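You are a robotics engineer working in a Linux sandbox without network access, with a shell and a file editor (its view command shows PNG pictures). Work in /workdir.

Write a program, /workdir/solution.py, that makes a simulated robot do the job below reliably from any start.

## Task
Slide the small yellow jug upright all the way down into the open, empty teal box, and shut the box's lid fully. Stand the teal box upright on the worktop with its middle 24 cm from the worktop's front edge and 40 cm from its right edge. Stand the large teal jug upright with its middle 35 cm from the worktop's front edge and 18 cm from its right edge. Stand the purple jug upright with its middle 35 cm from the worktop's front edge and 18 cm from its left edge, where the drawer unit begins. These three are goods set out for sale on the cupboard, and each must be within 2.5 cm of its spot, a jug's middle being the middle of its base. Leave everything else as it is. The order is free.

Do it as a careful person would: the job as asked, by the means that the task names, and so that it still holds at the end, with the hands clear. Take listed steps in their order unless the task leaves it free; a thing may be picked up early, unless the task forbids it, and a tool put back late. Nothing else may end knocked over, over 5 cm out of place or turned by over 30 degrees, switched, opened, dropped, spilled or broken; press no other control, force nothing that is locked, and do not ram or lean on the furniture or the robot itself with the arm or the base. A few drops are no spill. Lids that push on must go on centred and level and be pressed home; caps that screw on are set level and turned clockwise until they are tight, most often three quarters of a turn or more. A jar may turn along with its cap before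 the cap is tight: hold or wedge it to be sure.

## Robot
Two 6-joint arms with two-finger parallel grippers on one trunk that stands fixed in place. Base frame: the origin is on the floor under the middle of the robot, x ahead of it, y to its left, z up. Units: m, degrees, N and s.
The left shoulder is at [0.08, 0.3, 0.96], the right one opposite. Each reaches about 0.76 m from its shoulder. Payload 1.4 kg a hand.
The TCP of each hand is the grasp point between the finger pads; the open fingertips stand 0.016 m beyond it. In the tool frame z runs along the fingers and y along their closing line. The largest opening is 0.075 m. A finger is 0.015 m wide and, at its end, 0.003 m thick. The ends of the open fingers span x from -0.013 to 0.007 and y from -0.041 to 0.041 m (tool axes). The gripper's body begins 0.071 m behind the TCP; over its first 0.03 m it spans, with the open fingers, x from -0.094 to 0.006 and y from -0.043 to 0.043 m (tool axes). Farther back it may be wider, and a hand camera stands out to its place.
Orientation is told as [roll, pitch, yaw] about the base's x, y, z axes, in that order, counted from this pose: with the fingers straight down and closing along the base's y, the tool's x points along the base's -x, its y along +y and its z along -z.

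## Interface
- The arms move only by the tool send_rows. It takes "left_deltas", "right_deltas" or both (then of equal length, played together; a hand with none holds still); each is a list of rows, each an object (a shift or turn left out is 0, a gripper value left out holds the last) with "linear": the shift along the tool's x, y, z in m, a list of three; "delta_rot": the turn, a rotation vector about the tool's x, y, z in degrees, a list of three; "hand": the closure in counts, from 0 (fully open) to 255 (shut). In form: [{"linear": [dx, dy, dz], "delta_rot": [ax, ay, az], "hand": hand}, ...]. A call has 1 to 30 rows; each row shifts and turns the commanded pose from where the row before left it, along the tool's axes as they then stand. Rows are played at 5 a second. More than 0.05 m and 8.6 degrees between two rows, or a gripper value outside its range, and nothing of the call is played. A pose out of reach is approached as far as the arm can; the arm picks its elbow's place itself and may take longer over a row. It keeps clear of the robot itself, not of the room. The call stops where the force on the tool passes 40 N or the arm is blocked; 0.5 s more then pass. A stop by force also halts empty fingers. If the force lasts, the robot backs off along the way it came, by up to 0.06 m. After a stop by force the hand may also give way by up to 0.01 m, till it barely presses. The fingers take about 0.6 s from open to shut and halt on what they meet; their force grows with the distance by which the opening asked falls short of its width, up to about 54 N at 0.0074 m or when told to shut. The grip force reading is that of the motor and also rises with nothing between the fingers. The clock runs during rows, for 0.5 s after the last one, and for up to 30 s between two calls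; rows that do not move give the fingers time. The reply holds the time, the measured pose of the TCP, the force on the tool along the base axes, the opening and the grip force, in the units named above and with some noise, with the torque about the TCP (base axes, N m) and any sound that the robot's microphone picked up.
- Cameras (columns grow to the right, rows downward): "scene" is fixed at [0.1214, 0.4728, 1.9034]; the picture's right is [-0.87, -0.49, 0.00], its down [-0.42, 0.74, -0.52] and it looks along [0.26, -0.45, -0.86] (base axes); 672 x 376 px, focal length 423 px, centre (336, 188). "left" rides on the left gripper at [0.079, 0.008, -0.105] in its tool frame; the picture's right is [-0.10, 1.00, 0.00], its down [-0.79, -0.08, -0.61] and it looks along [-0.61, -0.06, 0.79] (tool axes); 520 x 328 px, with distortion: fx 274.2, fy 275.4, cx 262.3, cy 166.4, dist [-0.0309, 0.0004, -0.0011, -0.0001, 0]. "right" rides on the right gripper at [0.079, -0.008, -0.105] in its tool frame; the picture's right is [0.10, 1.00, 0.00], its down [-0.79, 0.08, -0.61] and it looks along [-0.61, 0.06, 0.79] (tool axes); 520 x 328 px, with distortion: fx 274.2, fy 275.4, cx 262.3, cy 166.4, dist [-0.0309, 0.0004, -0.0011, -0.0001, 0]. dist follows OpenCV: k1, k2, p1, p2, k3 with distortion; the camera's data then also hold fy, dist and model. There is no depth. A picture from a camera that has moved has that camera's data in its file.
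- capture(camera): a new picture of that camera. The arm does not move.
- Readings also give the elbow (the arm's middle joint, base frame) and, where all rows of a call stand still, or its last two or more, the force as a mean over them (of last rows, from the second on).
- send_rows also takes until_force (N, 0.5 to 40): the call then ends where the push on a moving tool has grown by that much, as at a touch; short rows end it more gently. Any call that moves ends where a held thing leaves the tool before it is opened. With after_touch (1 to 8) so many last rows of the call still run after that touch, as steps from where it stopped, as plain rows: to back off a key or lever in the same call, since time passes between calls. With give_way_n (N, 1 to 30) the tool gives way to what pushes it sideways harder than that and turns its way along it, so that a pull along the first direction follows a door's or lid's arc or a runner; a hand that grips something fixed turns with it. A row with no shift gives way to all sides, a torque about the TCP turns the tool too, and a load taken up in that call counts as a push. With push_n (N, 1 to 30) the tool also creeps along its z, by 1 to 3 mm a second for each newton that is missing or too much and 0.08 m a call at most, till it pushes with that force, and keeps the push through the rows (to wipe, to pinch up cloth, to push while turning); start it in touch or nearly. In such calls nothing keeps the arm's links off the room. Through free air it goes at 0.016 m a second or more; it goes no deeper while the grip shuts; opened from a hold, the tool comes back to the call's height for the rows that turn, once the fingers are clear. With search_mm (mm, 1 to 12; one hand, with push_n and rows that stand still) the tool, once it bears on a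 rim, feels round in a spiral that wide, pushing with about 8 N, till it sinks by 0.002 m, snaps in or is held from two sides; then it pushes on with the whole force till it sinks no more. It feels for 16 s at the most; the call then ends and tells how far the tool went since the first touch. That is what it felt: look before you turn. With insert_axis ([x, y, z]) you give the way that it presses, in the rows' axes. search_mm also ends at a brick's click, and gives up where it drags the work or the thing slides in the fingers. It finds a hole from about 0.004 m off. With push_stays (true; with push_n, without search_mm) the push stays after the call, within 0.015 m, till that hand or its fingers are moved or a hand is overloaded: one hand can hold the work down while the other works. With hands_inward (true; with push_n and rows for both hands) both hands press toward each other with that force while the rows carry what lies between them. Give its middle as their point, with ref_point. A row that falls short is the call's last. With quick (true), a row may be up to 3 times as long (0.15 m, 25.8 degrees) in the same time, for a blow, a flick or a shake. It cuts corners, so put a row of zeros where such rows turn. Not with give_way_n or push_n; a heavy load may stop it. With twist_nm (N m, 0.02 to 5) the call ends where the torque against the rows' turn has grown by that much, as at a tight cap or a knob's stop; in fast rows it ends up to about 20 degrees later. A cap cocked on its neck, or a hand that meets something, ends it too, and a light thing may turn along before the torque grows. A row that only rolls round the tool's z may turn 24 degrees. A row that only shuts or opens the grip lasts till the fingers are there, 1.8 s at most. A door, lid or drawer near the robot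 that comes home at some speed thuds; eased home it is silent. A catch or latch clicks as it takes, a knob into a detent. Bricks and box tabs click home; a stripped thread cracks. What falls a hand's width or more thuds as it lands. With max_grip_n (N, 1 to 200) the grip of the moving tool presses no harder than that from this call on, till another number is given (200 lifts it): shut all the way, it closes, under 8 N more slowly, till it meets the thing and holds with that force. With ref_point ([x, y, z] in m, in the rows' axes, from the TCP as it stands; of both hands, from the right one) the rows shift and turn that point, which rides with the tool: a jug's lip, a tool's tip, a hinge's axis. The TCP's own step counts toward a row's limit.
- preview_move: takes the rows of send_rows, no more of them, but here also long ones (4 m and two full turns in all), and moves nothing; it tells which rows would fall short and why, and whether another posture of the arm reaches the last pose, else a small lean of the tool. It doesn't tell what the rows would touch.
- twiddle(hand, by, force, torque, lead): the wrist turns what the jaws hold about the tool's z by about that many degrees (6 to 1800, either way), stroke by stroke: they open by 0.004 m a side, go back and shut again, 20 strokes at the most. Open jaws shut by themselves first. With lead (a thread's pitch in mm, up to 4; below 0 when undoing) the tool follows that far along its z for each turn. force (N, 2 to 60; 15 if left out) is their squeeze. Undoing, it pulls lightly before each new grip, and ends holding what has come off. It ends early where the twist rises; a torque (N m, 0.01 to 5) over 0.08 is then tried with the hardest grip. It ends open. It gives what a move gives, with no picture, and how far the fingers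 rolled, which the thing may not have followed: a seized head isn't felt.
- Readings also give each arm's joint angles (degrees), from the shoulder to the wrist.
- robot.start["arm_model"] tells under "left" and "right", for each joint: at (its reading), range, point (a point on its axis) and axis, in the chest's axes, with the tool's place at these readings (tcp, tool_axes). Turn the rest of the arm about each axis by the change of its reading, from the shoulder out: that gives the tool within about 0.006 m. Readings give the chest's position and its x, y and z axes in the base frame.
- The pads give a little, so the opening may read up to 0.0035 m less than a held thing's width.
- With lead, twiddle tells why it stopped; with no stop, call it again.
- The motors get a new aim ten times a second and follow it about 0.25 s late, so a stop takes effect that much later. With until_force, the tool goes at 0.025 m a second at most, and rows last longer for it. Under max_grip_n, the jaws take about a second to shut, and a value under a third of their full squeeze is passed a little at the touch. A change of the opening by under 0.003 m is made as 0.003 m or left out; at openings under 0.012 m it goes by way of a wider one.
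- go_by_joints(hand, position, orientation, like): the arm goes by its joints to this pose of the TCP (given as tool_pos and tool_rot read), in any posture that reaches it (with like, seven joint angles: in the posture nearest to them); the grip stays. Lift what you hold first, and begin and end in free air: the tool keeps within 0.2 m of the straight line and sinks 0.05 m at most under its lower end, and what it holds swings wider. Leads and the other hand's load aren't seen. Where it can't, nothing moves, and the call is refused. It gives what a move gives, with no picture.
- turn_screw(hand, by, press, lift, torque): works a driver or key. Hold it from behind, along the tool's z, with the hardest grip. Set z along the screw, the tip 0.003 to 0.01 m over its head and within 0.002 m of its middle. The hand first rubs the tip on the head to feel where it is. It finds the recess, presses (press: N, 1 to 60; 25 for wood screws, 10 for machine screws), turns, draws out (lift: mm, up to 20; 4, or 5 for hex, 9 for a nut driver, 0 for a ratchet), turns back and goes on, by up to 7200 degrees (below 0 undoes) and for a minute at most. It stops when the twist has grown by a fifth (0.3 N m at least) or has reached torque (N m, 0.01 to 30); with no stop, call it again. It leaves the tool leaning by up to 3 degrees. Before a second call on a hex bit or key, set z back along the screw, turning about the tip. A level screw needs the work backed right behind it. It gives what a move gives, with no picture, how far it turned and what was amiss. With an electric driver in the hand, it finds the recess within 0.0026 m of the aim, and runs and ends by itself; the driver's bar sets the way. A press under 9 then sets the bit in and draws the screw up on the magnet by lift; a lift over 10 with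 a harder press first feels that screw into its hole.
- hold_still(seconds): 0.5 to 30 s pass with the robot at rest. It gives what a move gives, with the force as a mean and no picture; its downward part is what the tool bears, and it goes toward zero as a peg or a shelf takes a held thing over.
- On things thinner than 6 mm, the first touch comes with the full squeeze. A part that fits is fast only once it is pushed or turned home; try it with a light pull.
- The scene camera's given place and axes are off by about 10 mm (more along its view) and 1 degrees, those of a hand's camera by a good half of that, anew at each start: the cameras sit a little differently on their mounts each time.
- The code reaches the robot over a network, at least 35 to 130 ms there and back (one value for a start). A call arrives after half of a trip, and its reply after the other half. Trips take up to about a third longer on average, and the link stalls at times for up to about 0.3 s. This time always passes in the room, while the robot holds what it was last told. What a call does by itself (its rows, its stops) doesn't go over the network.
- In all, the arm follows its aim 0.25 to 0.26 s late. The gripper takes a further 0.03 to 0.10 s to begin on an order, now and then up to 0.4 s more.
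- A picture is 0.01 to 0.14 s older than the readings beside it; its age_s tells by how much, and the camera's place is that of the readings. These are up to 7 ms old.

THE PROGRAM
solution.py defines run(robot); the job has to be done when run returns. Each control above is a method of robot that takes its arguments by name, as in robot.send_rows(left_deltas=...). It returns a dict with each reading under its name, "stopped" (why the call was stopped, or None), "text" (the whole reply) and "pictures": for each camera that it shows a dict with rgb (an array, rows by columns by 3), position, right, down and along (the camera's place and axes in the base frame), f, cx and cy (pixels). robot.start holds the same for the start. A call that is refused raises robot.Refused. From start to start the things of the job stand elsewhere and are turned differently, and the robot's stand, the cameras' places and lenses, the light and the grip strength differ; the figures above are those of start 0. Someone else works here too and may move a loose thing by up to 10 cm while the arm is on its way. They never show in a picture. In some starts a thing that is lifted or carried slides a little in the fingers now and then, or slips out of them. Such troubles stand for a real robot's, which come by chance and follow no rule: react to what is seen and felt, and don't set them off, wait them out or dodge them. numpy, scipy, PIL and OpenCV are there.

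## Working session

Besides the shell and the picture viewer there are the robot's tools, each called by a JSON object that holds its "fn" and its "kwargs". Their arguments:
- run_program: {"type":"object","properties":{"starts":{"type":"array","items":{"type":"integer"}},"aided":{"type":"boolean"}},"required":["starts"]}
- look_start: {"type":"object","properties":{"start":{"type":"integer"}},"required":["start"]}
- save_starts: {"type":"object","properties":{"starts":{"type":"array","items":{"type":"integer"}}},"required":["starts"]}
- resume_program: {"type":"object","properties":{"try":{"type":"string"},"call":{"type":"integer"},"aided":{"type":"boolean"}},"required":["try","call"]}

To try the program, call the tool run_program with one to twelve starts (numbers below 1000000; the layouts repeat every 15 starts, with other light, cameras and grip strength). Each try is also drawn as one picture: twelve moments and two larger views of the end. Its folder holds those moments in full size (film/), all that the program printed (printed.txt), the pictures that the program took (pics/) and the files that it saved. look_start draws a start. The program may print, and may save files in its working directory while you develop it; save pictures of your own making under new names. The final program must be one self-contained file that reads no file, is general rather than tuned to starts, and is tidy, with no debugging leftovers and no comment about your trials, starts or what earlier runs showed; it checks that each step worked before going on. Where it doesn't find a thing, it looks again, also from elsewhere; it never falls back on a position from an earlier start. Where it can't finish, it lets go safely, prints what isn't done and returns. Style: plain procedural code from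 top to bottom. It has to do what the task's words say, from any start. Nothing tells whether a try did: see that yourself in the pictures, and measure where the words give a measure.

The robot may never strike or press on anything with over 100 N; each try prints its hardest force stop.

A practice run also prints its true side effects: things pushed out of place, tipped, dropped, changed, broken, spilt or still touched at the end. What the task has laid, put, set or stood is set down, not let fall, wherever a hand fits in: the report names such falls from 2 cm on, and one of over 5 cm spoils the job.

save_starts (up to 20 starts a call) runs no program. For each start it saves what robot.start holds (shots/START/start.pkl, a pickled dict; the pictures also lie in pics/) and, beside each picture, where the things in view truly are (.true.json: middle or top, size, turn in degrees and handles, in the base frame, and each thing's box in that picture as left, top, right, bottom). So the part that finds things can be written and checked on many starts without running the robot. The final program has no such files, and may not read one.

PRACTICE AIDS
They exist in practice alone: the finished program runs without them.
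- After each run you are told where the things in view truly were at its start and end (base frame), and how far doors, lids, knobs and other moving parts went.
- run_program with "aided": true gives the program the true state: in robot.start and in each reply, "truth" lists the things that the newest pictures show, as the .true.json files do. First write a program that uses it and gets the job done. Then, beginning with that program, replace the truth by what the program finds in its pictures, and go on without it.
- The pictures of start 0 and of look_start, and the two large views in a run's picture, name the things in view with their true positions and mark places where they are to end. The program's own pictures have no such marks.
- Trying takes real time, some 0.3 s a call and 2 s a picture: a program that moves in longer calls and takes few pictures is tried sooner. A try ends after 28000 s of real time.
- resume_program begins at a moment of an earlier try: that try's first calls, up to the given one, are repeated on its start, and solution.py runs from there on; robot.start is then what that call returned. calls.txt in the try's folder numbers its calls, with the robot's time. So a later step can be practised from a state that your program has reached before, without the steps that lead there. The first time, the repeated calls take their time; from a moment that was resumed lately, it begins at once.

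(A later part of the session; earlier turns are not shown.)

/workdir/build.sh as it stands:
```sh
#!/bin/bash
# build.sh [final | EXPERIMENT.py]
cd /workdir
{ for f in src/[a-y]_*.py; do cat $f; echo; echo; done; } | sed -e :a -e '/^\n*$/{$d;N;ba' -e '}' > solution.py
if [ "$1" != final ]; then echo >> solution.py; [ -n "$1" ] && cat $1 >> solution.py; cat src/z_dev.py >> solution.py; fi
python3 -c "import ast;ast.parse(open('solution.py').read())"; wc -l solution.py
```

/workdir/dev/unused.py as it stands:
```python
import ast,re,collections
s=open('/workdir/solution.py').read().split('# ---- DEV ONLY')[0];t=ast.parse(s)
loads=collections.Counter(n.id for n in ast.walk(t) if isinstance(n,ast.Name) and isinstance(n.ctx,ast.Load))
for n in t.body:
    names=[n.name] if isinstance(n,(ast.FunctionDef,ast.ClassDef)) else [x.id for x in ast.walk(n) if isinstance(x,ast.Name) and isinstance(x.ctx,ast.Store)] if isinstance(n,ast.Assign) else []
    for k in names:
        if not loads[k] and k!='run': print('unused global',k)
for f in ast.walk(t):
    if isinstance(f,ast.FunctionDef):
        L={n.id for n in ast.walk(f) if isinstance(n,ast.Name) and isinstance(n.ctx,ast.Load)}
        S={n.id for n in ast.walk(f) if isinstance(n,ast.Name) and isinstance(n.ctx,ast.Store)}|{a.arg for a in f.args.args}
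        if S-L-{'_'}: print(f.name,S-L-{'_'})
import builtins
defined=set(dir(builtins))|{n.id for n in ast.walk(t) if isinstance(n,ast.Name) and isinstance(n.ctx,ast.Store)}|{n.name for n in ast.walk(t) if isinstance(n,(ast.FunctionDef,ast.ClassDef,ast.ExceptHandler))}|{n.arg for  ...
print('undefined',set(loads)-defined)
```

```bash
cd /workdir/dev && export OMP_NUM_THREADS=1 && python - <<'EOF'
import numpy as np
r=np.random.default_rng(1)
a=[f"{s}:{r.integers(128)+1000*(k%2)}" for k in range(8) for s in range(15)]
open('/tmp/a1','w').write(' '.join(a[:60]));open('/tmp/a2','w').write(' '.join(a[60:]))
EOF
(timeout 570 python sime.py $(cat /tmp/a1) > /tmp/e1.txt 2>&1 &  timeout 570 python sime.py $(cat /tmp/a2) > /tmp/e2.txt 2>&1; wait); cat /tmp/e1.txt /tmp/e2.txt | wc -l; cat /tmp/e1.txt /tmp/e2.txt | grep -c 'Done\.'; cat /tmp/e1.txt /tmp/e2.txt | grep -E 'Trouble|Not done|room|noroute' | cut -c1-700 | head -20
```

```text
119
119
== 5 e18 None cpu 51s robot 148s (route 3 g27)  | r:teal h0 t62 ->(0.665,-0.320,-155) hand h25  | r:yellow h-40 t45 ->(0.440,-0.380,12) hand h-0 (route 3 g13) (route 3 g22) (route 3 g23) (route 4 g28) (route 4 g37) (route 4 g27) (route 5 g28) (route 5 g31) (noroute 6s) (route 6 g10) (noroute 6s) (noroute 6s) (route 3 g27) (route 5 g30)  | l:purple h0 t55 ->(0.380,0.122,-180) hand h-0 (route 3 g23)  | l:box h0 t58 ->(0.440,-0.125,5) hand h5  | r:yellow h10 t50 (route 5 g18) (route 1 g5)  | l:purple h0 t62 ->(0.665,0.120,-180) hand h0  | r:box h5 t58 ->(0.555,-0.100,5) hand h5  | lid right h15.0 t70.0 c0.8  | Done.
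== 5 e1110 None cpu 51s robot 148s (route 3 g27)  | r:teal h-0 t62 ->(0.665,-0.320,-155) hand h25  | r:yellow h-40 t45 ->(0.440,-0.380,12) hand h-0 (route 3 g13) (route 3 g22) (route 3 g24) (route 4 g28) (route 4 g31) (route 4 g29) (route 5 g18) (route 5 g25) (noroute 6s) (route 6 g8) (noroute 5s) (noroute 6s) (route 3 g27) (route 5 g30)  | l:purple h0 t55 ->(0.380,0.122,-180) hand h-0 (route 3 g24)  | l:box h0 t58 ->(0.440,-0.125,5) hand h5  | r:yellow h10 t54 (route 5 g17) (route 1 g6)  | l:purple h-0 t62 ->(0.665,0.120,-180) hand h0  | r:box h5 t58 ->(0.555,-0.100,5) hand h5  | lid right h15.0 t70.0 c0.8  | Done.
== 5 e51 None cpu 49s robot 148s (route 3 g27)  | r:teal h0 t62 ->(0.665,-0.320,-155) hand h25  | r:yellow h-40 t45 ->(0.440,-0.380,12) hand h0 (route 3 g14) (route 3 g23) (route 3 g23) (route 4 g29) (route 4 g30) (route 4 g28) (route 5 g28) (route 5 g31) (noroute 6s) (route 6 g11) (noroute 5s) (noroute 6s) (route 3 g27) (route 5 g30)  | l:purple h0 t55 ->(0.380,0.122,-180) hand h-0 (route 3 g23)  | l:box h-0 t58 ->(0.440,-0.125,5) hand h5  | r:yellow h10 t50 (route 5 g18)  | l:purple h0 t62 ->(0.665,0.120,-180) hand h0  | r:box h5 t58 ->(0.555,-0.100,5) hand h5  | lid right h15.0 t70.0 c0.9  | Done.
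== 5 e1011 None cpu 52s robot 149s (route 3 g27)  | r:teal h0 t62 ->(0.665,-0.320,-155) hand h25  | r:yellow h-40 t45 ->(0.440,-0.380,12) hand h0 (route 2 g4) (route 3 g19) (route 4 g27) (route 3 g24) (route 4 g28) (route 4 g31) (route 4 g30) (route 5 g20) (route 5 g23) (noroute 6s) (noroute 6s) (noroute 5s) (noroute 6s) (route 3 g27) (route 5 g30)  | l:purple h-0 t62 ->(0.410,0.122,-180) hand h0 (route 4 g27) (route 3 g17)  | l:box h-0 t58 ->(0.440,-0.125,5) hand h5  | r:yellow h10 t50 (route 5 g17)  | l:purple h-0 t62 ->(0.665,0.120,-180) hand h0  | r:box h5 t58 ->(0.555,-0.100,5) hand h5  | lid right h15.0 t70.0 c1.0  | Done.
== 5 e79 None cpu 50s robot 148s (route 3 g27)  | r:teal h-0 t62 ->(0.665,-0.320,-155) hand h25  | r:yellow h-40 t45 ->(0.440,-0.380,12) hand h0 (route 3 g14) (route 3 g22) (route 3 g23) (route 4 g29) (route 4 g31) (route 4 g28) (route 4 g21) (route 5 g31) (noroute 6s) (route 6 g11) (noroute 6s) (noroute 6s) (route 3 g27) (route 5 g30)  | l:purple h0 t55 ->(0.380,0.122,-180) hand h0 (route 3 g23)  | l:box h-0 t58 ->(0.440,-0.125,5) hand h5  | r:yellow h10 t50 (route 5 g18) (route 1 g5)  | l:purple h0 t62 ->(0.665,0.120,-180) hand h-0  | r:box h5 t58 ->(0.555,-0.100,5) hand h5  | lid right h15.0 t70.0 c0.9  | Done.
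== 5 e1058 None cpu 47s robot 148s (route 3 g27)  | r:teal h0 t62 ->(0.665,-0.320,-155) hand h25  | r:yellow h-30 t45 ->(0.440,-0.380,12) hand h10 (route 3 g13) (route 3 g23) (route 3 g22) (route 4 g28) (route 4 g36) (route 4 g31) (route 4 g22) (route 5 g26) (route 5 g8) (route 5 g12) (noroute 5s) (noroute 6s) (route 3 g27)  | l:purple h0 t55 ->(0.380,0.122,-180) hand h-0 (route 3 g22)  | l:box h0 t58 ->(0.440,-0.125,5) hand h5  | r:yellow h10 t54 (route 5 g17) (route 1 g4)  | l:purple h0 t62 ->(0.665,0.120,-180) hand h-0  | r:box h5 t58 ->(0.555,-0.100,5) hand h5  | lid right h15.0 t70.0 c0.8  | Done.
== 5 e96 None cpu 46s robot 148s (route 3 g27)  | r:teal h-0 t62 ->(0.665,-0.320,-155) hand h25  | r:yellow h-40 t45 ->(0.440,-0.380,12) hand h-0 (route 3 g13) (route 3 g22) (route 3 g22) (route 4 g29) (route 4 g36) (route 4 g30) (route 4 g23) (route 5 g26) (route 6 g12) (route 5 g12) (noroute 5s) (noroute 6s) (route 3 g27)  | l:purple h-0 t55 ->(0.380,0.122,-180) hand h-0 (route 3 g22)  | l:box h0 t58 ->(0.440,-0.125,5) hand h5  | r:yellow h10 t50 (route 5 g18) (route 1 g3)  | l:purple h-0 t62 ->(0.665,0.120,-180) hand h0  | r:box h5 t58 ->(0.555,-0.100,5) hand h5  | lid right h15.0 t70.0 c0.8  | Done.
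== 5 e1061 None cpu 49s robot 147s (route 3 g27)  | r:teal h-0 t62 ->(0.665,-0.320,-160) hand h20  | r:yellow h-40 t45 ->(0.440,-0.380,12) hand h0 (route 3 g17) (route 3 g25) (route 3 g24) (route 4 g30) (route 4 g29) (route 4 g29) (route 5 g29) (route 5 g31) (noroute 6s) (route 6 g11) (noroute 5s) (noroute 6s) (route 3 g27) (route 5 g30)  | l:purple h0 t55 ->(0.380,0.122,-180) hand h-0 (route 3 g24)  | l:box h0 t58 ->(0.440,-0.125,5) hand h5  | r:yellow h10 t50 (route 5 g18)  | l:purple h-0 t62 ->(0.665,0.120,-180) hand h-0  | r:box h5 t58 ->(0.555,-0.100,5) hand h5  | lid right h15.0 t70.0 c1.0  | Done.
```

```bash
cd /workdir && ls exp && printf 'TILTS["teal"] = (55, 58)\n_grip_cost = grip_cost\n\n\ndef grip_cost(hand, name, grip):\n    return _grip_cost(hand, name, grip) + 3 * (name == "teal" and grip[4] > 56)\n\n\n' > exp/teal55.py && ./build.sh exp/teal55.py && cat dev/ev.sh
```

```text
common.py
drop.py
e1.py
e2.py
e3.py
e4.py
e5.py
e6.py
e7.py
e8.py
e9.py
far.py
far2.py
peek.py
press.py
rare.py
snap.py
1721 solution.py
#!/bin/bash
# short course of a run: grips, releases, truths at those, prints
awk '/^  #/{g=$6; sub(/\/.*/,"",g); sub(/g/,"",g); f=$6; sub(/.*\//,"",f); h=substr($3,1,1); held=(f>20); if(held!=was[h]||$0~/reach|thud|stopp|left the|slip/){s=$0; sub(/ S-?[0-9].*/,"",s); print s}; was[h]=held} /PRINT|Trace|Error/{print}' $1/log.txt | cut -c1-${2:-170}
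```

{"fn": "run_program", "kwargs": {"starts": [330,335,339]}}

```text
start 330: the program ran to its end; ended at 242 s after 178 calls; force stops 0; side effects: none; picture: runs/029_start330/film.png
truly, at the start (base frame, m): small vacuum jug middle [0.49, -0.094, 0.945], turned 151.0 degrees; small jug box middle [0.541, 0.079, 0.966], turned -180.0 degrees; small jug box lid middle [0.541, -0.009, 1.103], turned to 133.6 degrees (shut 0.0, open 170.0); large vacuum jug middle [0.401, -0.329, 0.972], turned -180.0 degrees; medium vacuum jug middle [0.467, 0.274, 0.957], turned -180.0 degrees; medium jug lid middle [0.483, 0.274, 1.04], turned 180.0 degrees; large jug lid middle [0.417, -0.329, 1.07], turned 180.0 degrees; small jug lid middle [0.504, -0.102, 1.015], turned 151.0 degrees
truly, at the end (base frame, m): small jug box middle [0.557, -0.046, 0.966], turned -174.0 degrees; small jug box lid middle [0.556, -0.045, 1.061], turned to -0.0 degrees (shut 0.0, open 170.0); large vacuum jug middle [0.648, -0.272, 0.972], turned 179.0 degrees; medium vacuum jug middle [0.649, 0.174, 0.957], turned -179.0 degrees; large jug lid middle [0.664, -0.272, 1.07], turned 179.0 degrees; medium jug lid middle [0.666, 0.174, 1.04], turned -179.0 degrees
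truly, parts that move: small jug box lid turns from 0 (shut) to 170 (open) degrees: 133.6 at the start, -0 to 170 on the way, -0 at the end
Done.

start 335: the program ran to its end; ended at 329 s after 211 calls; force stops 0; side effects: none; picture: runs/029_start335/film.png
truly, at the start (base frame, m): small vacuum jug middle [0.539, -0.25, 0.945], turned -28.0 degrees; small jug box middle [0.578, 0.146, 0.966], turned -180.0 degrees; store cupboard worktop top [0.598, -0.1, 0.87], turned -90.0 degrees; small jug box lid middle [0.578, 0.058, 1.103], turned to 133.6 degrees (shut 0.0, open 170.0); large vacuum jug middle [0.437, -0.402, 0.972], turned -180.0 degrees; medium vacuum jug middle [0.394, 0.19, 0.957], turned -180.0 degrees; medium jug lid middle [0.41, 0.19, 1.04], turned 180.0 degrees; large jug lid middle [0.453, -0.402, 1.07], turned 180.0 degrees; small jug lid middle [0.525, -0.242, 1.015], turned -28.0 degrees
truly, at the end (base frame, m): small jug box middle [0.557, -0.095, 0.966], turned -178.0 degrees; small jug box lid middle [0.557, -0.094, 1.061], turned to -0.0 degrees (shut 0.0, open 170.0); large vacuum jug middle [0.653, -0.326, 0.972], turned -157.0 degrees; medium vacuum jug middle [0.65, 0.116, 0.957], turned -178.0 degrees; large jug lid middle [0.668, -0.319, 1.07], turned -157.0 degrees
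truly, parts that move: small jug box lid turns from 0 (shut) to 170 (open) degrees: 133.6 at the start, -0 to 147.9 on the way, -0 at the end
Done.

start 339: the program ran to its end; ended at 258 s after 184 calls; force stops 0; side effects: none; picture: runs/029_start339/film.png
truly, at the start (base frame, m): small vacuum jug middle [0.556, -0.205, 0.945], turned 59.0 degrees; small jug box middle [0.584, 0.093, 0.966], turned -180.0 degrees; small jug box lid middle [0.584, 0.005, 1.103], turned to 133.6 degrees (shut 0.0, open 170.0); large vacuum jug middle [0.508, -0.367, 0.972], turned -180.0 degrees; medium vacuum jug middle [0.461, 0.251, 0.957], turned -180.0 degrees; medium jug lid middle [0.477, 0.251, 1.04], turned 180.0 degrees; small jug lid middle [0.548, -0.219, 1.015], turned 59.0 degrees; large jug lid middle [0.524, -0.367, 1.07], turned 180.0 degrees; top supply unit drawer middle [0.582, 0.62, 0.744], slid to 0.0 (shut 0.0, open 0.445); right store cupboard door middle [0.397, -0.299, 0.491], turned to 0.0 degrees (shut 0.0, open 108.0); microfibre cloth middle [0.647, 0.621, 0.873], its own corners [[0.824, 0.464, 0.873], [0.803, 0.786, 0.875], [0.48, 0.772, 0.873], [0.501, 0.45, 0.875]], 100% lying open
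truly, at the end (base frame, m): small jug box middle [0.607, -0.096, 0.966], turned -176.0 degrees; small jug box lid middle [0.607, -0.095, 1.061], turned to -0.0 degrees (shut 0.0, open 170.0); large vacuum jug middle [0.699, -0.326, 0.972], turned -171.0 degrees; medium vacuum jug middle [0.699, 0.123, 0.957], turned -179.0 degrees
truly, parts that move: small jug box lid turns from 0 (shut) to 170 (open) degrees: 133.6 at the start, -0 to 150.4 on the way, -0 at the end; top supply unit drawer slides from 0 (shut) to 445 (open) mm: 0 at the start, 0 to 0 on the way, 0 at the end; right store cupboard door turns from 0 (shut) to 108 (open) degrees: 0 at the start, 0 to 0 on the way, 0 at the end
Done.
```

```bash
cd /workdir && ./build.sh final && awk 'length>120' solution.py | wc -l && python dev/unused.py; grep -nE "open\(|pickle|truth|import |\.save|imwrite|start [0-9]|trial" solution.py; cat src/b_vision.py | head -290
```

```text
1637 solution.py
0
undefined set()
2:import cv2
3:import numpy as np
# ---------------------------------------------------------------- pictures
def make_view(camera, picture):
    """A picture with its camera and with maps that tell how much each pixel looks like each material."""
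    rgb = picture["rgb"].astype(np.float32)
    pixels = rgb[::4, ::4].reshape(-1, 3)
    level = pixels.mean(1)
    grey = pixels[(level >= np.percentile(level, 45)) & (np.ptp(pixels, axis=1) < 0.3 * level)]
    white = np.median(grey, axis=0) if len(grey) > 50 else np.full(3, np.percentile(level, 70), np.float32)
    image = cv2.GaussianBlur(rgb / white, (0, 0), 0.8)
    red, green, blue = image.transpose(2, 0, 1)
    light = image.mean(2)
    a, b = red - (green + blue) / 2, (green - blue) * 0.866
    hue, strength = np.degrees(np.arctan2(b, a)), np.hypot(a, b) / (light + 0.12)

    def hue_near(centre, width):
        return ramp(np.abs(wrap(hue - centre)), width + 12, width)

    maps = {"yellow": hue_near(46, 14) * ramp(strength, 0.3, 0.6),
            "teal": hue_near(182, 18) * ramp(strength, 0.15, 0.4),
            "purple": hue_near(-42, 20) * ramp(strength, 0.12, 0.35),
            "card": hue_near(40, 16) * ramp(strength, 0.1, 0.2) * ramp(strength, 0.75, 0.55),
            "dark": ramp(light, 0.5, 0.3), "light": light}
    maps["black"] = maps["dark"] * (1 - np.maximum.reduce([maps[k] for k in ("yellow", "teal", "purple", "card")]))
    maps["top"] = 5 * light
    maps.update({name + " lid": np.maximum(maps[name], maps["dark"]) for name in JUGS})
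    left, _, right = np.linalg.svd(np.array([picture["right"], picture["down"], picture["along"]]).T)
    place, axes = np.array(picture["position"], float), left @ right
    if camera != "scene":
        point, tool = read_pose(camera)
        place, axes = (place - point) @ tool, tool.T @ axes
    return {"camera": camera, "image": image, "maps": maps, "play": np.zeros(6), "mount": (place, axes), "fits": {},
            "joints": {hand: joints_for(hand, *read_pose(hand)) for hand in SIDE},
            "gaps": {hand: finger_gap(hand) for hand in SIDE},
            "focus": np.array([picture["f"], picture.get("fy", picture["f"])]),
            "centre": np.array([picture["cx"], picture["cy"]]) - 0.5, "lens": picture.get("dist", np.zeros(5))}


def hand_in(view, hand, x=None):
    """True pose of a hand when a picture was taken."""
    play = view["play"] if x is None else x[SLOT["play"]]
    q = view["joints"][hand] + np.degrees(play) * (hand == view["camera"])
    return true_pose(hand, q, (world["x"] if x is None else x)[SLOT[hand]])


def eye_of(view, x=None):
    """True place and axes of a picture's camera."""
    error = (world["x"] if x is None else x)[SLOT[view["camera"]]]
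    place, axes = view["mount"]
    if view["camera"] == "scene":
        return place + error[3:], turn(error[:3]) @ axes
    point, tool = hand_in(view, view["camera"], x)
    return point + tool @ (place + error[9:12]), tool @ turn(error[6:9]) @ axes


def project(view, eye, points):
    local = (points - eye[0]) @ eye[1]
    u, v = (np.clip(local[..., i] / np.maximum(local[..., 2], 0.005), -2.5, 2.5) for i in (0, 1))
    k1, k2, p1, p2 = view["lens"][:4]
    r2 = u * u + v * v
    scale = 1 + k1 * r2 + k2 * r2 * r2
    return np.stack([u * scale + 2 * p1 * u * v + p2 * (r2 + 2 * u * u),
                     v * scale + p1 * (r2 + 2 * v * v) + 2 * p2 * u * v], -1) * view["focus"] + view["centre"]


def sample(image, pixels, outside=0.0):
    flat = pixels.astype(np.float32).reshape(-1, pixels.shape[-2], 2)
    parts = [cv2.remap(image, flat[i:i + 30000], None, cv2.INTER_LINEAR, borderValue=outside)
             for i in range(0, len(flat), 30000)]
    return np.concatenate(parts).reshape(pixels.shape[:-1] + image.shape[2:])


def open_sight(view, eye, name="top", behind_too=False):
    """1 where neither the robot nor a nearer thing hides the named thing, else 0."""
    shapes = [hull @ axes_of(other).T + place_of(other)[0] for other in others(name) for hull in hulls(other)]
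    if name != "top" and not behind_too:
        away = np.linalg.norm(place_of(name)[0] + 0.09 * UP - eye[0]) * (name in world["known"])
        shapes = [points for points in shapes if np.linalg.norm((points.min(0) + points.max(0)) / 2 - eye[0]) < away]
    for hand in SIDE:
        point, axes = hand_in(view, hand)
        shapes += [hull @ axes.T + point for hull in hand_hulls(view["gaps"][hand])]
        if hand != view["camera"]:
            corners = np.vstack([arm_at(hand, view["joints"][hand])[2], point + axes @ [-0.044, 0, -0.11]])
            ball = 0.045 * np.vstack([np.eye(3), -np.eye(3)])
            shapes += [np.vstack([a + ball, b + ball]) for a, b in zip(corners, corners[1:])]
            shapes.append(lattice([0, 0.095], [-0.015, 0.015], [-0.12, -0.09]) @ axes.T + point)
    clear = np.ones(view["image"].shape[:2], np.float32)
    for points in shapes:
        if ((points - eye[0]) @ eye[1][:, 2]).min() > 0.015:
            cv2.fillConvexPoly(clear, cv2.convexHull(np.round(project(view, eye, points)).astype(np.int32)), 0)
    clear[[0, -1]] = clear[:, [0, -1]] = 0
    return cv2.erode(clear, np.ones((3, 3), np.uint8))


# ---------------------------------------------------------------- finding a thing in a picture
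def patches(name, eye):
    """Spots of a thing's coloured surfaces that face an eye given in its frame: (material, points, area of each)."""
    if name != "box":
        height = JUGS[name][1]
        around, z = lattice(np.arcsin(np.linspace(-0.85, 0.85, 7)),
                            np.r_[np.linspace(0.09, 0.79, 11) * height, height - 0.005]).T
        points = direction(heading_of(eye) + np.degrees(around)) * jug_radius(name, z)[:, None] + z[:, None] * UP
        return [(name, points, 1.0)]
    across, along = np.linspace(-0.045, 0.045, 6), np.linspace(-0.065, 0.065, 7)
    lid = lid_axes(world["lid"])
    on_lid = lattice(along, across + 0.051, [0]) @ lid.T + HINGE
    faces = [("teal", on_lid, lid[:, 2], 3.5), ("card", on_lid, -lid[:, 2], 3.5),
             ("teal", np.vstack([lattice(along, [BOX_W], [0.012]),
                                 lattice([-0.062], [BOX_W], np.linspace(0.03, 0.18, 8))]), np.array([0, 1, 0]), 3)]
    if world["lid"] > 60:
        faces.append(("card", lattice(along, across, [BOX_H]), UP, 3.5))
    for end in (1, -1):
        points = lattice([end * BOX_L], across, np.linspace(0.008, 0.18, 11))
        printed = (np.abs(points[:, 1]) < 0.04) & (np.abs(points[:, 2] - 0.068) < 0.042)
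        faces.append(("teal", points[~printed], np.array([end, 0, 0]), 3))
    seen = [(material, points, area * normal @ (eye - points[0]) / np.linalg.norm(eye - points[0]))
            for material, points, normal, area in faces]
    return [face for face in seen if face[2] > 0.1]


def match_scores(view, eye, name, middles, heading, clear):
    """How well the picture's colours fit the thing at each of these places, from -1 to 1."""
    axes = about(2, heading)
    total, weight = np.zeros(len(middles)), 1e-6
    sights = heading_of(eye[0] - middles) // 12
    for sight in np.unique(sights):
        group = sights == sight
        faces = patches(name, (eye[0] - middles[group].mean(0)) @ axes)
        weight = sum(len(points) * area for _, points, area in faces) + 1e-6
        for material, points, area in faces:
            own = view["maps"][material]
            vote = (own - 0.7 * (1 - own) * (1 - view["maps"]["black"])) * clear
            pixels = project(view, eye, middles[group, None] + points @ axes.T)
            total[group] += area * sample(vote, pixels).sum(1) / weight
    return total


def outline(name, eye):
    """Edges of a thing as seen from an eye given in its frame: points, tangents (mm), outward ways, inner material."""
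    edges = []

    def add(points, tangent, outward, material):
        edges.append((points, np.broadcast_to(tangent, points.shape), np.broadcast_to(outward, points.shape),
                      np.full(len(points), material, "U10")))

    x_axis, y_axis, _ = np.eye(3)
    if name == "top":
        along, across = np.arange(0.03, WIDTH - 0.02, 0.02), np.arange(0.02, DEPTH - 0.02, 0.02)
        add(lattice([-0.007], along, [0]), 10 * y_axis, -x_axis, "top")
        add(lattice([DEPTH], along[::2], [0]), 20 * y_axis, x_axis, "top")
        add(lattice(across, [0.002], [0]), 10 * x_axis, -y_axis, "top")
        add(lattice(across, [WIDTH], [0]), 10 * x_axis, y_axis, "top")
    elif name == "box":
        away, dense = np.linalg.norm(eye), 1 + int(np.sum(np.hypot(eye[0], eye[1]) < np.array([0.25, 0.18])))
        along, across = np.linspace(-0.064, 0.064, 12), np.linspace(-0.044, 0.044, 10 * dense)
        heights = np.linspace(0.012, 0.182, 14 * dense)
        for end in (1, -1):
            if end * eye[0] > BOX_L + 0.12 * away:
                add(lattice([end * BOX_L], across, [0]), y_axis, -UP, "teal")
                if world["lid"] > 60:
                    add(lattice([end * BOX_L], across, [BOX_H - 0.0014]), y_axis, UP, "teal")
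                add(lattice([end * BOX_L], [-BOX_W + 0.0015], heights), UP, -y_axis, "teal")
                if eye[1] < BOX_W + 0.05 * away or end > 0:
                    add(lattice([end * BOX_L], [BOX_W - 0.001], heights), UP, y_axis, "teal")
        if -eye[0] > BOX_L + 0.3 * away:                        # the white panel printed on the near end
            add(lattice([-BOX_L], 0.6 * across[::2], [0.111]), y_axis, -UP, "teal")
            for side in (1, -1):
                add(lattice([-BOX_L], [side * 0.036], np.linspace(0.045, 0.1, 5)), UP, -side * y_axis, "teal")
        if eye[1] > BOX_W + 0.12 * away:                        # the left side, with its teal foot and band
            add(lattice(along, [BOX_W], [0]), x_axis, -UP, "teal")
            add(lattice([-0.048], [BOX_W], heights[3 * dense:]), UP, x_axis, "teal")
        if abs(eye[1]) > BOX_W + 0.2 * away and eye[0] < BOX_L:
            add(lattice([BOX_L], [np.sign(eye[1]) * BOX_W], np.linspace(0.05, 0.18, 6)), UP, x_axis, "any")
        if world["lid"] > 60 and eye[2] > BOX_H + 0.15 * away:
            add(lattice(along, [BOX_W - 0.002], [BOX_H]), x_axis, y_axis, "card")
            for end in (1, -1):
                add(lattice([end * (BOX_L - 0.002)], across, [BOX_H]), y_axis, end * x_axis, "card")
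        lid = lid_axes(world["lid"])
        facing = lid[:, 2] @ (eye - HINGE) / np.linalg.norm(eye - HINGE)
        if abs(facing) > 0.2:
            for end in (1, -1) if abs(eye[0]) < 0.4 * away else ():
                add(lattice([end * BOX_L], np.linspace(0.01, 0.09, 5), [0]) @ lid.T + HINGE, lid[:, 1], end * x_axis,
                    "teal" if facing > 0 else "card")
            if facing > 0 and eye[1] < -BOX_W:
                add(lattice(along, [0], [0]) + HINGE, x_axis, -lid[:, 1], "teal")
    else:
        radius, height, lid = JUGS[name]
        away, toward = np.hypot(eye[0], eye[1]), heading_of(eye)
        z = np.linspace(0.1, 0.81, 20) * height
        r, slope = jug_radius(name, z), (jug_radius(name, z + 0.003) - jug_radius(name, z - 0.003)) / 0.006
        cosine = (r + slope * (eye[2] - z)) / away
        z, r, slope, cosine = (values[np.abs(cosine) < 0.85] for values in (z, r, slope, cosine))
        for side in (1, -1):
            out = direction(toward + side * np.degrees(np.arccos(cosine)))
            add(out * r[:, None] + z[:, None] * UP, UP + out * slope[:, None], out, name)
            out = direction(toward + side * np.degrees(np.arccos(min(lid / away, 1))))
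            add(out * (lid + 0.0003) + np.outer(height - np.array([0.009, 0.005, 0.001]), UP), UP, out, name + " lid")
        near = direction(toward + np.linspace(-55, 55, 12))
        rim = -near if eye[2] > height + 0.003 else near
        for out, r, z, way, material in ((near, 0.97 * radius, 0, -1, "dark"),
                                         (near, 0.9 * lid, 0.834 * height, 1, name),
                                         (near, lid, height - 0.0127, -1, name + " lid"),
                                         (rim, lid - 0.0005, height + 0.0028, 1, name + " lid")):
            add(out * r + z * UP, np.cross(UP, out), way * UP, material)
    return [np.concatenate(column) for column in zip(*edges)] if edges else None


def find_edges(view, eye, edges, middle, axes, reach, clear):
    """For each point of an outline: the edge nearby in the picture, its normal, if it is found, if it is in sight."""
    points, tangents, outward, materials = edges
    points = points @ axes.T + middle
    pixels = project(view, eye, points)
    along = project(view, eye, points + 1e-3 * tangents @ axes.T) - pixels
    normals = along[:, ::-1] * [1, -1] / (np.linalg.norm(along, axis=1, keepdims=True) + 1e-9)
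    normals *= np.sign(np.sum(normals * (project(view, eye, points + 1e-3 * outward @ axes.T) - pixels), 1))[:, None]
    steps = np.arange(-reach - 3, reach + 3.1, 0.5)
    probes = pixels[:, None] + steps[:, None] * normals[:, None]
    probes = probes + np.linspace(-1, 1, 7)[:, None, None, None] * along[:, None]
    colours = sample(view["image"], probes).mean(0)
    change = np.linalg.norm(colours[:, 7:-5] - colours[:, 5:-7], axis=2)
    inside = np.zeros(colours.shape[:2])
    for material in set(materials) - {"any"}:
        inside[materials == material] = sample(view["maps"][material], probes[:, materials == material]).mean(0)
    free = sample(clear, probes).min(0) * ((points - eye[0]) @ eye[1][:, 2] > 0.03)[:, None]
    hidden = sample(view["maps"]["black"], probes[3])[:, 12:] * (materials != "top")[:, None]
    fits = np.clip(inside[:, 2:-10] - inside[:, 11:-1] + 0.5 * (materials == "any")[:, None], 0, 1) * (1 - hidden)
    score = change * fits * free[:, 3:-9] * free[:, 9:-3] * np.exp(-0.5 * (steps[6:-6] / reach) ** 2)
    rows, best = np.arange(len(points)), np.clip(score.argmax(1), 1, score.shape[1] - 2)
    for _ in range(2):
        best += (change[rows, best + 1] > change[rows, best]) * 1 - (change[rows, best - 1] > change[rows, best])
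        best = np.clip(best, 1, score.shape[1] - 2)
    before, peak, after = (change[rows, best + k] for k in (-1, 0, 1))
    curve = np.minimum(before - 2 * peak + after, -1e-6)
    offset = steps[6:-6][best] + 0.5 * np.clip(0.5 * (before - after) / curve, -1, 1)
    return pixels + offset[:, None] * normals, normals, score.max(1) > 0.035, free[:, len(steps) // 2] > 0.5


def fit_pose(view, eye, name, middle, axes, doubt, clear, reaches):
    """Fit a thing's pose to its edges. doubt: how far each turn and shift may stray. None if it doesn't fit."""
    change = np.zeros(6)
    for reach in reaches:
        now = middle + change[3:], turn(change[:3]) @ axes
        edges = outline(name, (eye[0] - now[0]) @ now[1])
        if edges is None:
            return None
        found, normals, valid, in_sight = find_edges(view, eye, edges, *now, reach, clear)

        def misses(c):
            return np.sum((project(view, eye, edges[0] @ (turn(c[:3]) @ axes).T + middle + c[3:]) - found) * normals, 1)

        for _ in range(3):
            miss = misses(change)
            slopes = np.stack([misses(change + d) - miss for d in 1e-5 * np.eye(6)], 1) / 1e-5
            weights = valid / ((reach / 4) ** 2 + miss ** 2)
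            normal = slopes.T @ (slopes * weights[:, None]) + np.diag(doubt ** -2.0)
            change = change - np.linalg.solve(normal, slopes.T @ (weights * miss) + change / doubt ** 2)
    pixel = np.linalg.norm(middle + 0.1 * UP - eye[0]) / view["focus"][0]
    good = valid & (np.abs(misses(change)) < max(1.2, 0.0012 / pixel))
    if good.sum() < (10 if name == "top" else max(22, 0.42 * in_sight.sum())):
        return None
    share, column = good.sum() / max(in_sight.sum(), 1), project(view, eye, middle + change[3:] + 0.1 * UP)[0]
    return {"points": edges[0][good], "found": found[good], "normals": normals[good], "share": share,
            "noise": 4.0 if name == "top" else max(1.2, 0.002 / pixel),
            "strong": good.sum() >= 40 and share >= 0.6 and 0.08 < column / clear.shape[1] < 0.92}


def camera_doubt(view):
    """How uncertain the direction of a picture's camera still is, in radians."""
    x = world["x"].copy()
    x[SLOT["play"]] = 0
    axes, used = eye_of(view, x)[1], np.arange(len(x))[SLOT[view["camera"]]]
    slopes = np.stack([turn_vector(eye_of(view, x + 1e-4 * np.eye(len(x))[i])[1] @ axes.T) for i in used], 1) / 1e-4
    return np.sqrt(np.trace(slopes @ world["cover"][np.ix_(used, used)] @ slopes.T)) + 0.006


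def locate(view, name, shaky):
    """Fit a thing in a picture: where it is thought to be, and, if it stands, wherever its colours show nearby."""
    eye, (middle, heading) = eye_of(view), place_of(name)
    clear = open_sight(view, eye, name)
    if name == "top":
        first = int(np.clip(2 * shaky * view["focus"][0], 4, 12))
        return fit_pose(view, eye, name, middle, axes_of(name), np.array([0.003] * 3 + [0.006, 0.006, 0.003]), clear,
                        (first, 4, 3))
    away = np.linalg.norm(middle + 0.1 * UP - eye[0])
    first = int(np.clip(0.014 * view["focus"][0] / away, 5, 24))
    lean = 0.1 if name in world["held"] else shaky
    doubt = np.array([lean, lean, 0.25 if name == "box" else 1e-4, 0.02, 0.02, shaky * away + 0.002 + 0.05 * lean])
    guesses = [(middle, axes_of(name) @ about(2, 0 if name == "box" else -heading))]
    if name in world["held"]:
        point, tool = hand_in(view, world["held"][name][0])
        for swing in (turn(np.radians(degrees) * tool[:, 1]) for degrees in (-18, -9, 9, 18)):
```

```bash
cd /workdir && cat src/b_vision.py | tail -n +291
```

```text
            guesses.append((point + swing @ (middle - point), swing @ guesses[0][1]))
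    else:
        span = np.arange(-0.13, 0.131, 0.01)
        heights = np.linspace(-1.2, 1.2, 5) * shaky * away if shaky * away > 0.012 else [0]
        middles = middle + lattice(span, span, heights)
        turns = np.array([0, -14, 14, -28, 28] if name == "box" else [0])
        scores = np.array([match_scores(view, eye, name, middles, (heading + t) * (name == "box"), clear)
                           - 0.2 * np.linalg.norm(middles - middle, axis=1) - 0.001 * abs(t) for t in turns])
        row, column = np.unravel_index(scores.argmax(), scores.shape)
        if scores[row, column] < 0.02:
            return None
        if scores[row, column] > 0.1:
            guesses.append((middles[column], about(2, (heading + turns[row]) * (name == "box"))))
    reaches = first, int(0.6 * first) + 1, 4, 3, 3
    fits = [fit_pose(view, eye, name, *guess, doubt, clear, reaches) for guess in guesses]
    return max((fit for fit in fits if fit), key=lambda fit: len(fit["points"]) * fit["share"], default=None)


# ---------------------------------------------------------------- the estimate
def loosened(cover, name, doubt):
    """The covariance with all that is known of one thing forgotten."""
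    cover = cover.copy()
    cover[SLOT[name], :] = cover[:, SLOT[name]] = 0
    cover[SLOT[name], SLOT[name]] = np.diag(np.square(doubt))
    return cover


def set_place(name, middle, heading, doubt=0.01):
    """Note that a thing now stands about here."""
    world["x"][SLOT[name]] = middle[0], middle[1], TOP, 0, 0, np.radians(heading)
    world["cover"] = loosened(world["cover"], name, np.minimum(DOUBTS[name], [doubt] * 5 + [10 * doubt]))
    world["known"].add(name)


def linearised(misses, names, x):
    miss = misses(x)
    slopes = np.zeros((len(miss), len(x)))
    for i in np.concatenate([np.arange(len(x))[SLOT[name]] for name in names]):
        slopes[:, i] = (misses(x + 1e-5 * np.eye(len(x))[i]) - miss) / 1e-5
    return miss - slopes @ x, slopes


def explained(model, x0, cover):
    """The estimate that best explains a linearised measurement, its covariance, and how badly it does."""
    miss, slopes = model
    known = np.linalg.inv(cover)
    normal = slopes.T @ slopes + known
    x = x0 - np.linalg.solve(normal, slopes.T @ (miss + slopes @ x0))
    return x, np.linalg.inv(normal), np.sum((miss + slopes @ x) ** 2) + (x - x0) @ known @ (x - x0)


def learn(view, fits):
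    """Improve the estimate by the things fitted in a picture. Returns those that agree with the rest."""
    def edge_misses(x, eye, name):
        fit, state = fits[name], x[SLOT[name]]
        axes = turn([*state[3:5], 0]) if name in JUGS else axes_of(name, x)
        pixels = project(view, eye, fit["points"] @ axes.T + state[:3])
        return np.sum((pixels - fit["found"]) * fit["normals"], 1) / fit["noise"]

    def misses(x):
        eye = eye_of(view, x)
        return np.concatenate([edge_misses(x, eye, name) for name in fits])

    x0, cover = world["x"].copy(), loosened(world["cover"], "play", PLAY)
    x0[SLOT["play"]] = 0
    for name in THINGS:
        cover[SLOT[name], SLOT[name]] += np.diag([0.0004, 0.0004, 0, 0, 0, 0.004]) ** 2
    while fits:
        names, loose, x = [view["camera"], "play", *fits], cover, x0
        movable = [name for name in fits if name != "top" and name not in world["held"]]
        for name in movable:
            loose = loosened(loose, name, ANYWHERE)
        for _ in range(3):
            model = linearised(misses, names, x)
            x = explained(model, x0, loose)[0]
        errors = {name: np.sqrt(np.mean(edge_misses(x, eye_of(view, x), name) ** 2)) for name in fits}
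        worst = max(errors, key=errors.get)
        if errors[worst] > 1.0 or (x - x0) @ np.linalg.solve(loose, x - x0) > 60:
            del fits[worst]
            continue
        x, _, cost = explained(model, x0, cover)
        gains = {name: cost - explained(model, x0, loosened(cover, name, ANYWHERE))[2] for name in movable}
        moved = max(gains, key=gains.get, default=None)
        if moved and gains[moved] > 25:
            if fits[moved]["strong"]:
                cover = loosened(cover, moved, ANYWHERE)
            else:
                del fits[moved]
            continue
        world["x"], world["cover"], _ = explained(linearised(misses, names, x), x0, cover)
        view["play"] = world["x"][SLOT["play"]].copy()
        break
    return fits


def take(camera):
    return make_view(camera, world["robot"].capture(camera=camera)["pictures"][camera])


def study(view, names=THINGS + ("top",)):
    """Find things in a picture and learn from them."""
    shaky = camera_doubt(view)
    fits = {name: locate(view, name, shaky) for name in names if name in world["known"]}
    view["fits"] = learn(view, {name: fit for name, fit in fits.items() if fit})
    return view


def spot_things(views):
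    """First places of the things not yet known, by their colours in all these pictures together."""
    xs, ys = np.arange(0.28, 1.0, 0.0125), np.arange(-0.7, 0.55, 0.0125)
    middles = lattice(xs, ys, [TOP])
    for name in THINGS:
        if name in world["known"] or (name == "yellow" and world["packed"]):
            continue
        total = 0
        for view in views:
            eye = eye_of(view)
            clear = open_sight(view, eye, name)
            if name == "box" and "teal" in world["known"]:
                clear = np.minimum(clear, open_sight(view, eye))
            score = match_scores(view, eye, name, middles, 0, clear).reshape(len(xs), len(ys))
            size = 3 if view["camera"] == "scene" else 7
            total = total + cv2.dilate(score, np.ones((size, size), np.uint8)) + 0.2 * score
        for other in world["known"] - {"top"}:
            total[np.linalg.norm(middles - place_of(other)[0], axis=1).reshape(total.shape) < 0.08] = 0
        if total.max() > 0.45:
            set_place(name, middles[total.argmax()], 0 if name == "box" else 180, 0.04)


def learn_fingers(hand, views):
    """The open fingers are what stays dark in all pictures of a hand; their tips tell how its camera sits."""
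    light = np.max([view["maps"]["light"] for view in views], axis=0)
    view, tips, found = views[-1], np.array([[0.0055, -0.0395, 0.016], [0.0055, 0.0395, 0.016]]), []
    dark = cv2.morphologyEx((light < 0.58).astype(np.uint8), cv2.MORPH_OPEN, np.ones((3, 3)))
    labels = cv2.connectedComponents(dark)[1]
    fingers = np.isin(labels, [k for k in np.unique(labels[-1]) if k and np.sum(labels == k) > 4000])

    def tip_pixels(x):
        point, axes = hand_in(view, hand, x)
        return project(view, eye_of(view, x), point + tips @ axes.T)

    for u, v in np.round(tip_pixels(world["x"])).astype(int):
        rows, columns = np.nonzero(fingers[v - 45:v + 45, u - 45:u + 45])
        if len(rows) == 0 or rows.min() == 0:
            return False
        found.append([columns[rows <= rows.min() + 2].mean() + u - 45, rows.min() - 0.5 + v - 45])
    x = world["x"]
    for _ in range(3):
        x, cover, cost = explained(linearised(lambda x: (tip_pixels(x) - found).ravel() / 0.7, [hand], x),
                                   world["x"], world["cover"])
    if cost < 30:
        world["x"], world["cover"] = x, cover
    return cost < 30


def find_handle(name, views, trust=0.4):
    """Turn the estimate of a jug's handle to where the pictures show it; trust is the weight of the old one."""
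    headings = np.arange(-180, 180, 3.0)
    middle, line = place_of(name)[0], handle_line(name)[1:]
    points = middle + line @ np.swapaxes(about(2, headings), 1, 2)
    total = np.zeros(len(headings))
    for view in views:
        eye = eye_of(view)
        clear = open_sight(view, eye, name)
        body = np.zeros_like(clear)
        hull = project(view, eye, hulls(name)[0] + middle)
        cv2.fillConvexPoly(body, cv2.convexHull(np.round(hull).astype(np.int32)), 1)
        pixels = project(view, eye, points)
        beside = 0.011 * np.cross(UP, (middle - eye[0]) / np.linalg.norm((middle - eye[0])[:2]))
        light = view["maps"]["light"]
        flanks = np.minimum(*(sample(light, project(view, eye, points + side * beside)) for side in (1, -1)))
        darker = ramp(1 - sample(light, pixels) / (flanks + 1e-3), 0.05, 0.35)
        coloured = sample(view["maps"][name], pixels)
        in_front = np.sum((points - middle)[..., :2] * (eye[0] - points)[..., :2], -1) > 0
        vote = np.where(sample(body, pixels) > 0.5, in_front * (1.5 * darker - 0.5),
                        np.maximum(coloured, darker) * 1.6 - 1 + sample(view["maps"]["black"], pixels) * (1 - darker))
        total += np.mean(vote * sample(clear, pixels), 1) * (0.6 if view["camera"] == "scene" else 1)
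    total = total + 0.5 * (np.roll(total, 1) + np.roll(total, -1))
    total -= trust * ramp(np.abs(wrap(headings - place_of(name)[1])), 0, 30)
    world["x"][SLOT[name]][5] = np.radians(headings[total.argmax()])


def find_lid(views):
    """Turn the estimate of the box's lid to the angle that the pictures show; tells whether they show it."""
    angles = np.r_[0, 6:171:3]
    total, middle, axes = np.zeros(len(angles)), place_of("box")[0], axes_of("box")
    corners = np.array([[-1, -1, 0], [1, -1, 0], [1, 1, 0], [-1, 1, 0]])
    for view in views:
        eye = eye_of(view)
        clear = open_sight(view, eye, "box", behind_too=True)
        weight = clear * (np.linalg.norm(middle + HINGE - eye[0]) / view["focus"][0]) ** 2 / (2 * BOX_L * LID)

        def area(points):
            pixels = np.round(8 * project(view, eye, points @ axes.T + middle)).astype(np.int32)
            return cv2.fillConvexPoly(np.zeros(clear.shape, np.uint8), pixels, 1, shift=3) > 0

        mouth = area(corners * [BOX_L, BOX_W, 0] + BOX_H * UP)
        votes = {material: (view["maps"][material] - 0.5) * weight for material in ("teal", "card")}
        for k, lid in enumerate(lid_axes(angles)):
            cover = area((corners * [BOX_L, LID / 2, 0] + [0, LID / 2, 0]) @ lid.T + HINGE)
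            outer = lid[:, 2] @ ((eye[0] - middle) @ axes - HINGE) > 0
            total[k] += votes["teal" if outer else "card"][cover].sum() - votes["teal"][mouth & ~cover].sum()
    shown, best = total.max() - np.median(total) > 0.1, angles[total.argmax()]
    if shown and abs(best - world["lid"]) > (4 if best < 60 else 15):
        world["lid"] = best
    return shown


def shows_slit(view):
    """Tells whether a dark slit shows between the box's near wall and the free end of its lid."""
    points = lattice([-BOX_L], np.linspace(0.022, 0.042, 8), BOX_H + np.arange(-0.012, 0.012, 0.0004))
    pixels = project(view, eye_of(view), place_of("box")[0] + points @ axes_of("box").T)
    green = sample(view["image"], pixels)[:, 1].reshape(8, -1).mean(0)
    return 0.0004 * np.sum(np.clip(1 - green[12:] / (np.median(green[:12]) + 1e-6), 0, 1)) > 0.0012


def shows_jug_in_box(view):
    """Tells whether the yellow jug's lid stands out in the box, as a disc more ochre than the card behind it."""
    _, height, lid = JUGS["yellow"]
    centres = lattice(np.arange(-0.03, 0.041, 0.003), [-0.006, 0, 0.006], [height + 0.004])

    def ochre(radius):
        arcs = centres[:, None] + radius * direction(np.linspace(-60, 60, 13))
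        colours = sample(view["image"], project(view, eye_of(view), place_of("box")[0] + arcs @ axes_of("box").T))
        return (colours[..., 0] - colours[..., 2]) / (colours.mean(-1) + 0.12)

    return np.median(ochre(lid - 0.007) - ochre(lid + 0.007), axis=1).max() > 0.11


def spot_worktop(views):
    """First place of the worktop: round the things, where its bright top gives way to something darker."""
    xs, ys = np.arange(0.15, 1.15, 0.002), np.arange(-0.8, 0.7, 0.002)
    points = lattice(xs, ys, [TOP]).reshape(len(xs), len(ys), 3)
    places = np.array([place_of(name)[0] for name in world["known"] - {"top"}])
    maps = []
    for view in views:
        eye = eye_of(view)
        pixels = project(view, eye, points)
        usable = open_sight(view, eye) * (1 - np.maximum.reduce([view["maps"][name] for name in JUGS]))
        maps.append((np.log(sample(view["maps"]["light"], pixels) + 0.15),
                     (sample(usable, pixels) > 0.9) & ((points - eye[0]) @ eye[1][:, 2] > 0.03)))

    def near_edge(axis, values, size, band):
        """Where, along an axis, the brightness rises and then, one size on, falls."""
        total, count = 0, 0
        for light, usable in maps:
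            light, usable = (m[:, band] if axis == 0 else m[band].T for m in (light, usable))
            both = np.roll(usable, 3, 0) & np.roll(usable, -3, 0)
            rise = sum(np.roll(light, -k, 0) - np.roll(light, k, 0) for k in (1, 2, 3)) / 3
            total, count = total + np.sum(np.clip(rise, -0.3, 0.3) * both, 1), count + both.sum(1)
        rise = cv2.GaussianBlur((total / (count + 30))[None], (0, 0), 1.5)[0]
        possible = (values < places[:, axis].min() - 0.02) & (values + size > places[:, axis].max() + 0.02)
        return values[np.argmax(np.where(possible, rise - np.interp(values + size, values, rise), -9))]

    front = near_edge(0, xs, DEPTH + 0.007, (ys > places[:, 1].min()) & (ys < places[:, 1].max())) + 0.007
    right = near_edge(1, ys, WIDTH - 0.002, (xs > front + 0.02) & (xs < front + DEPTH - 0.02)) - 0.002
    set_place("top", (front, right), 0, 0.012)


def begin(robot):
    start = robot.start
    chest = np.array(start["chest position"])
    world.update(robot=robot, reading=start, x=np.zeros(ENDS[-1]), known=set(), held={}, failed=[], packed=False,
                 lid=LID_OPEN, cover=np.diag(np.concatenate(list(DOUBTS.values())) ** 2),
                 shoulder={hand: chest + start["arm_model"][hand]["point"][0] * np.array([1, 1, 0]) for hand in SIDE})
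    world["command"] = {hand: read_pose(hand) for hand in SIDE}
```

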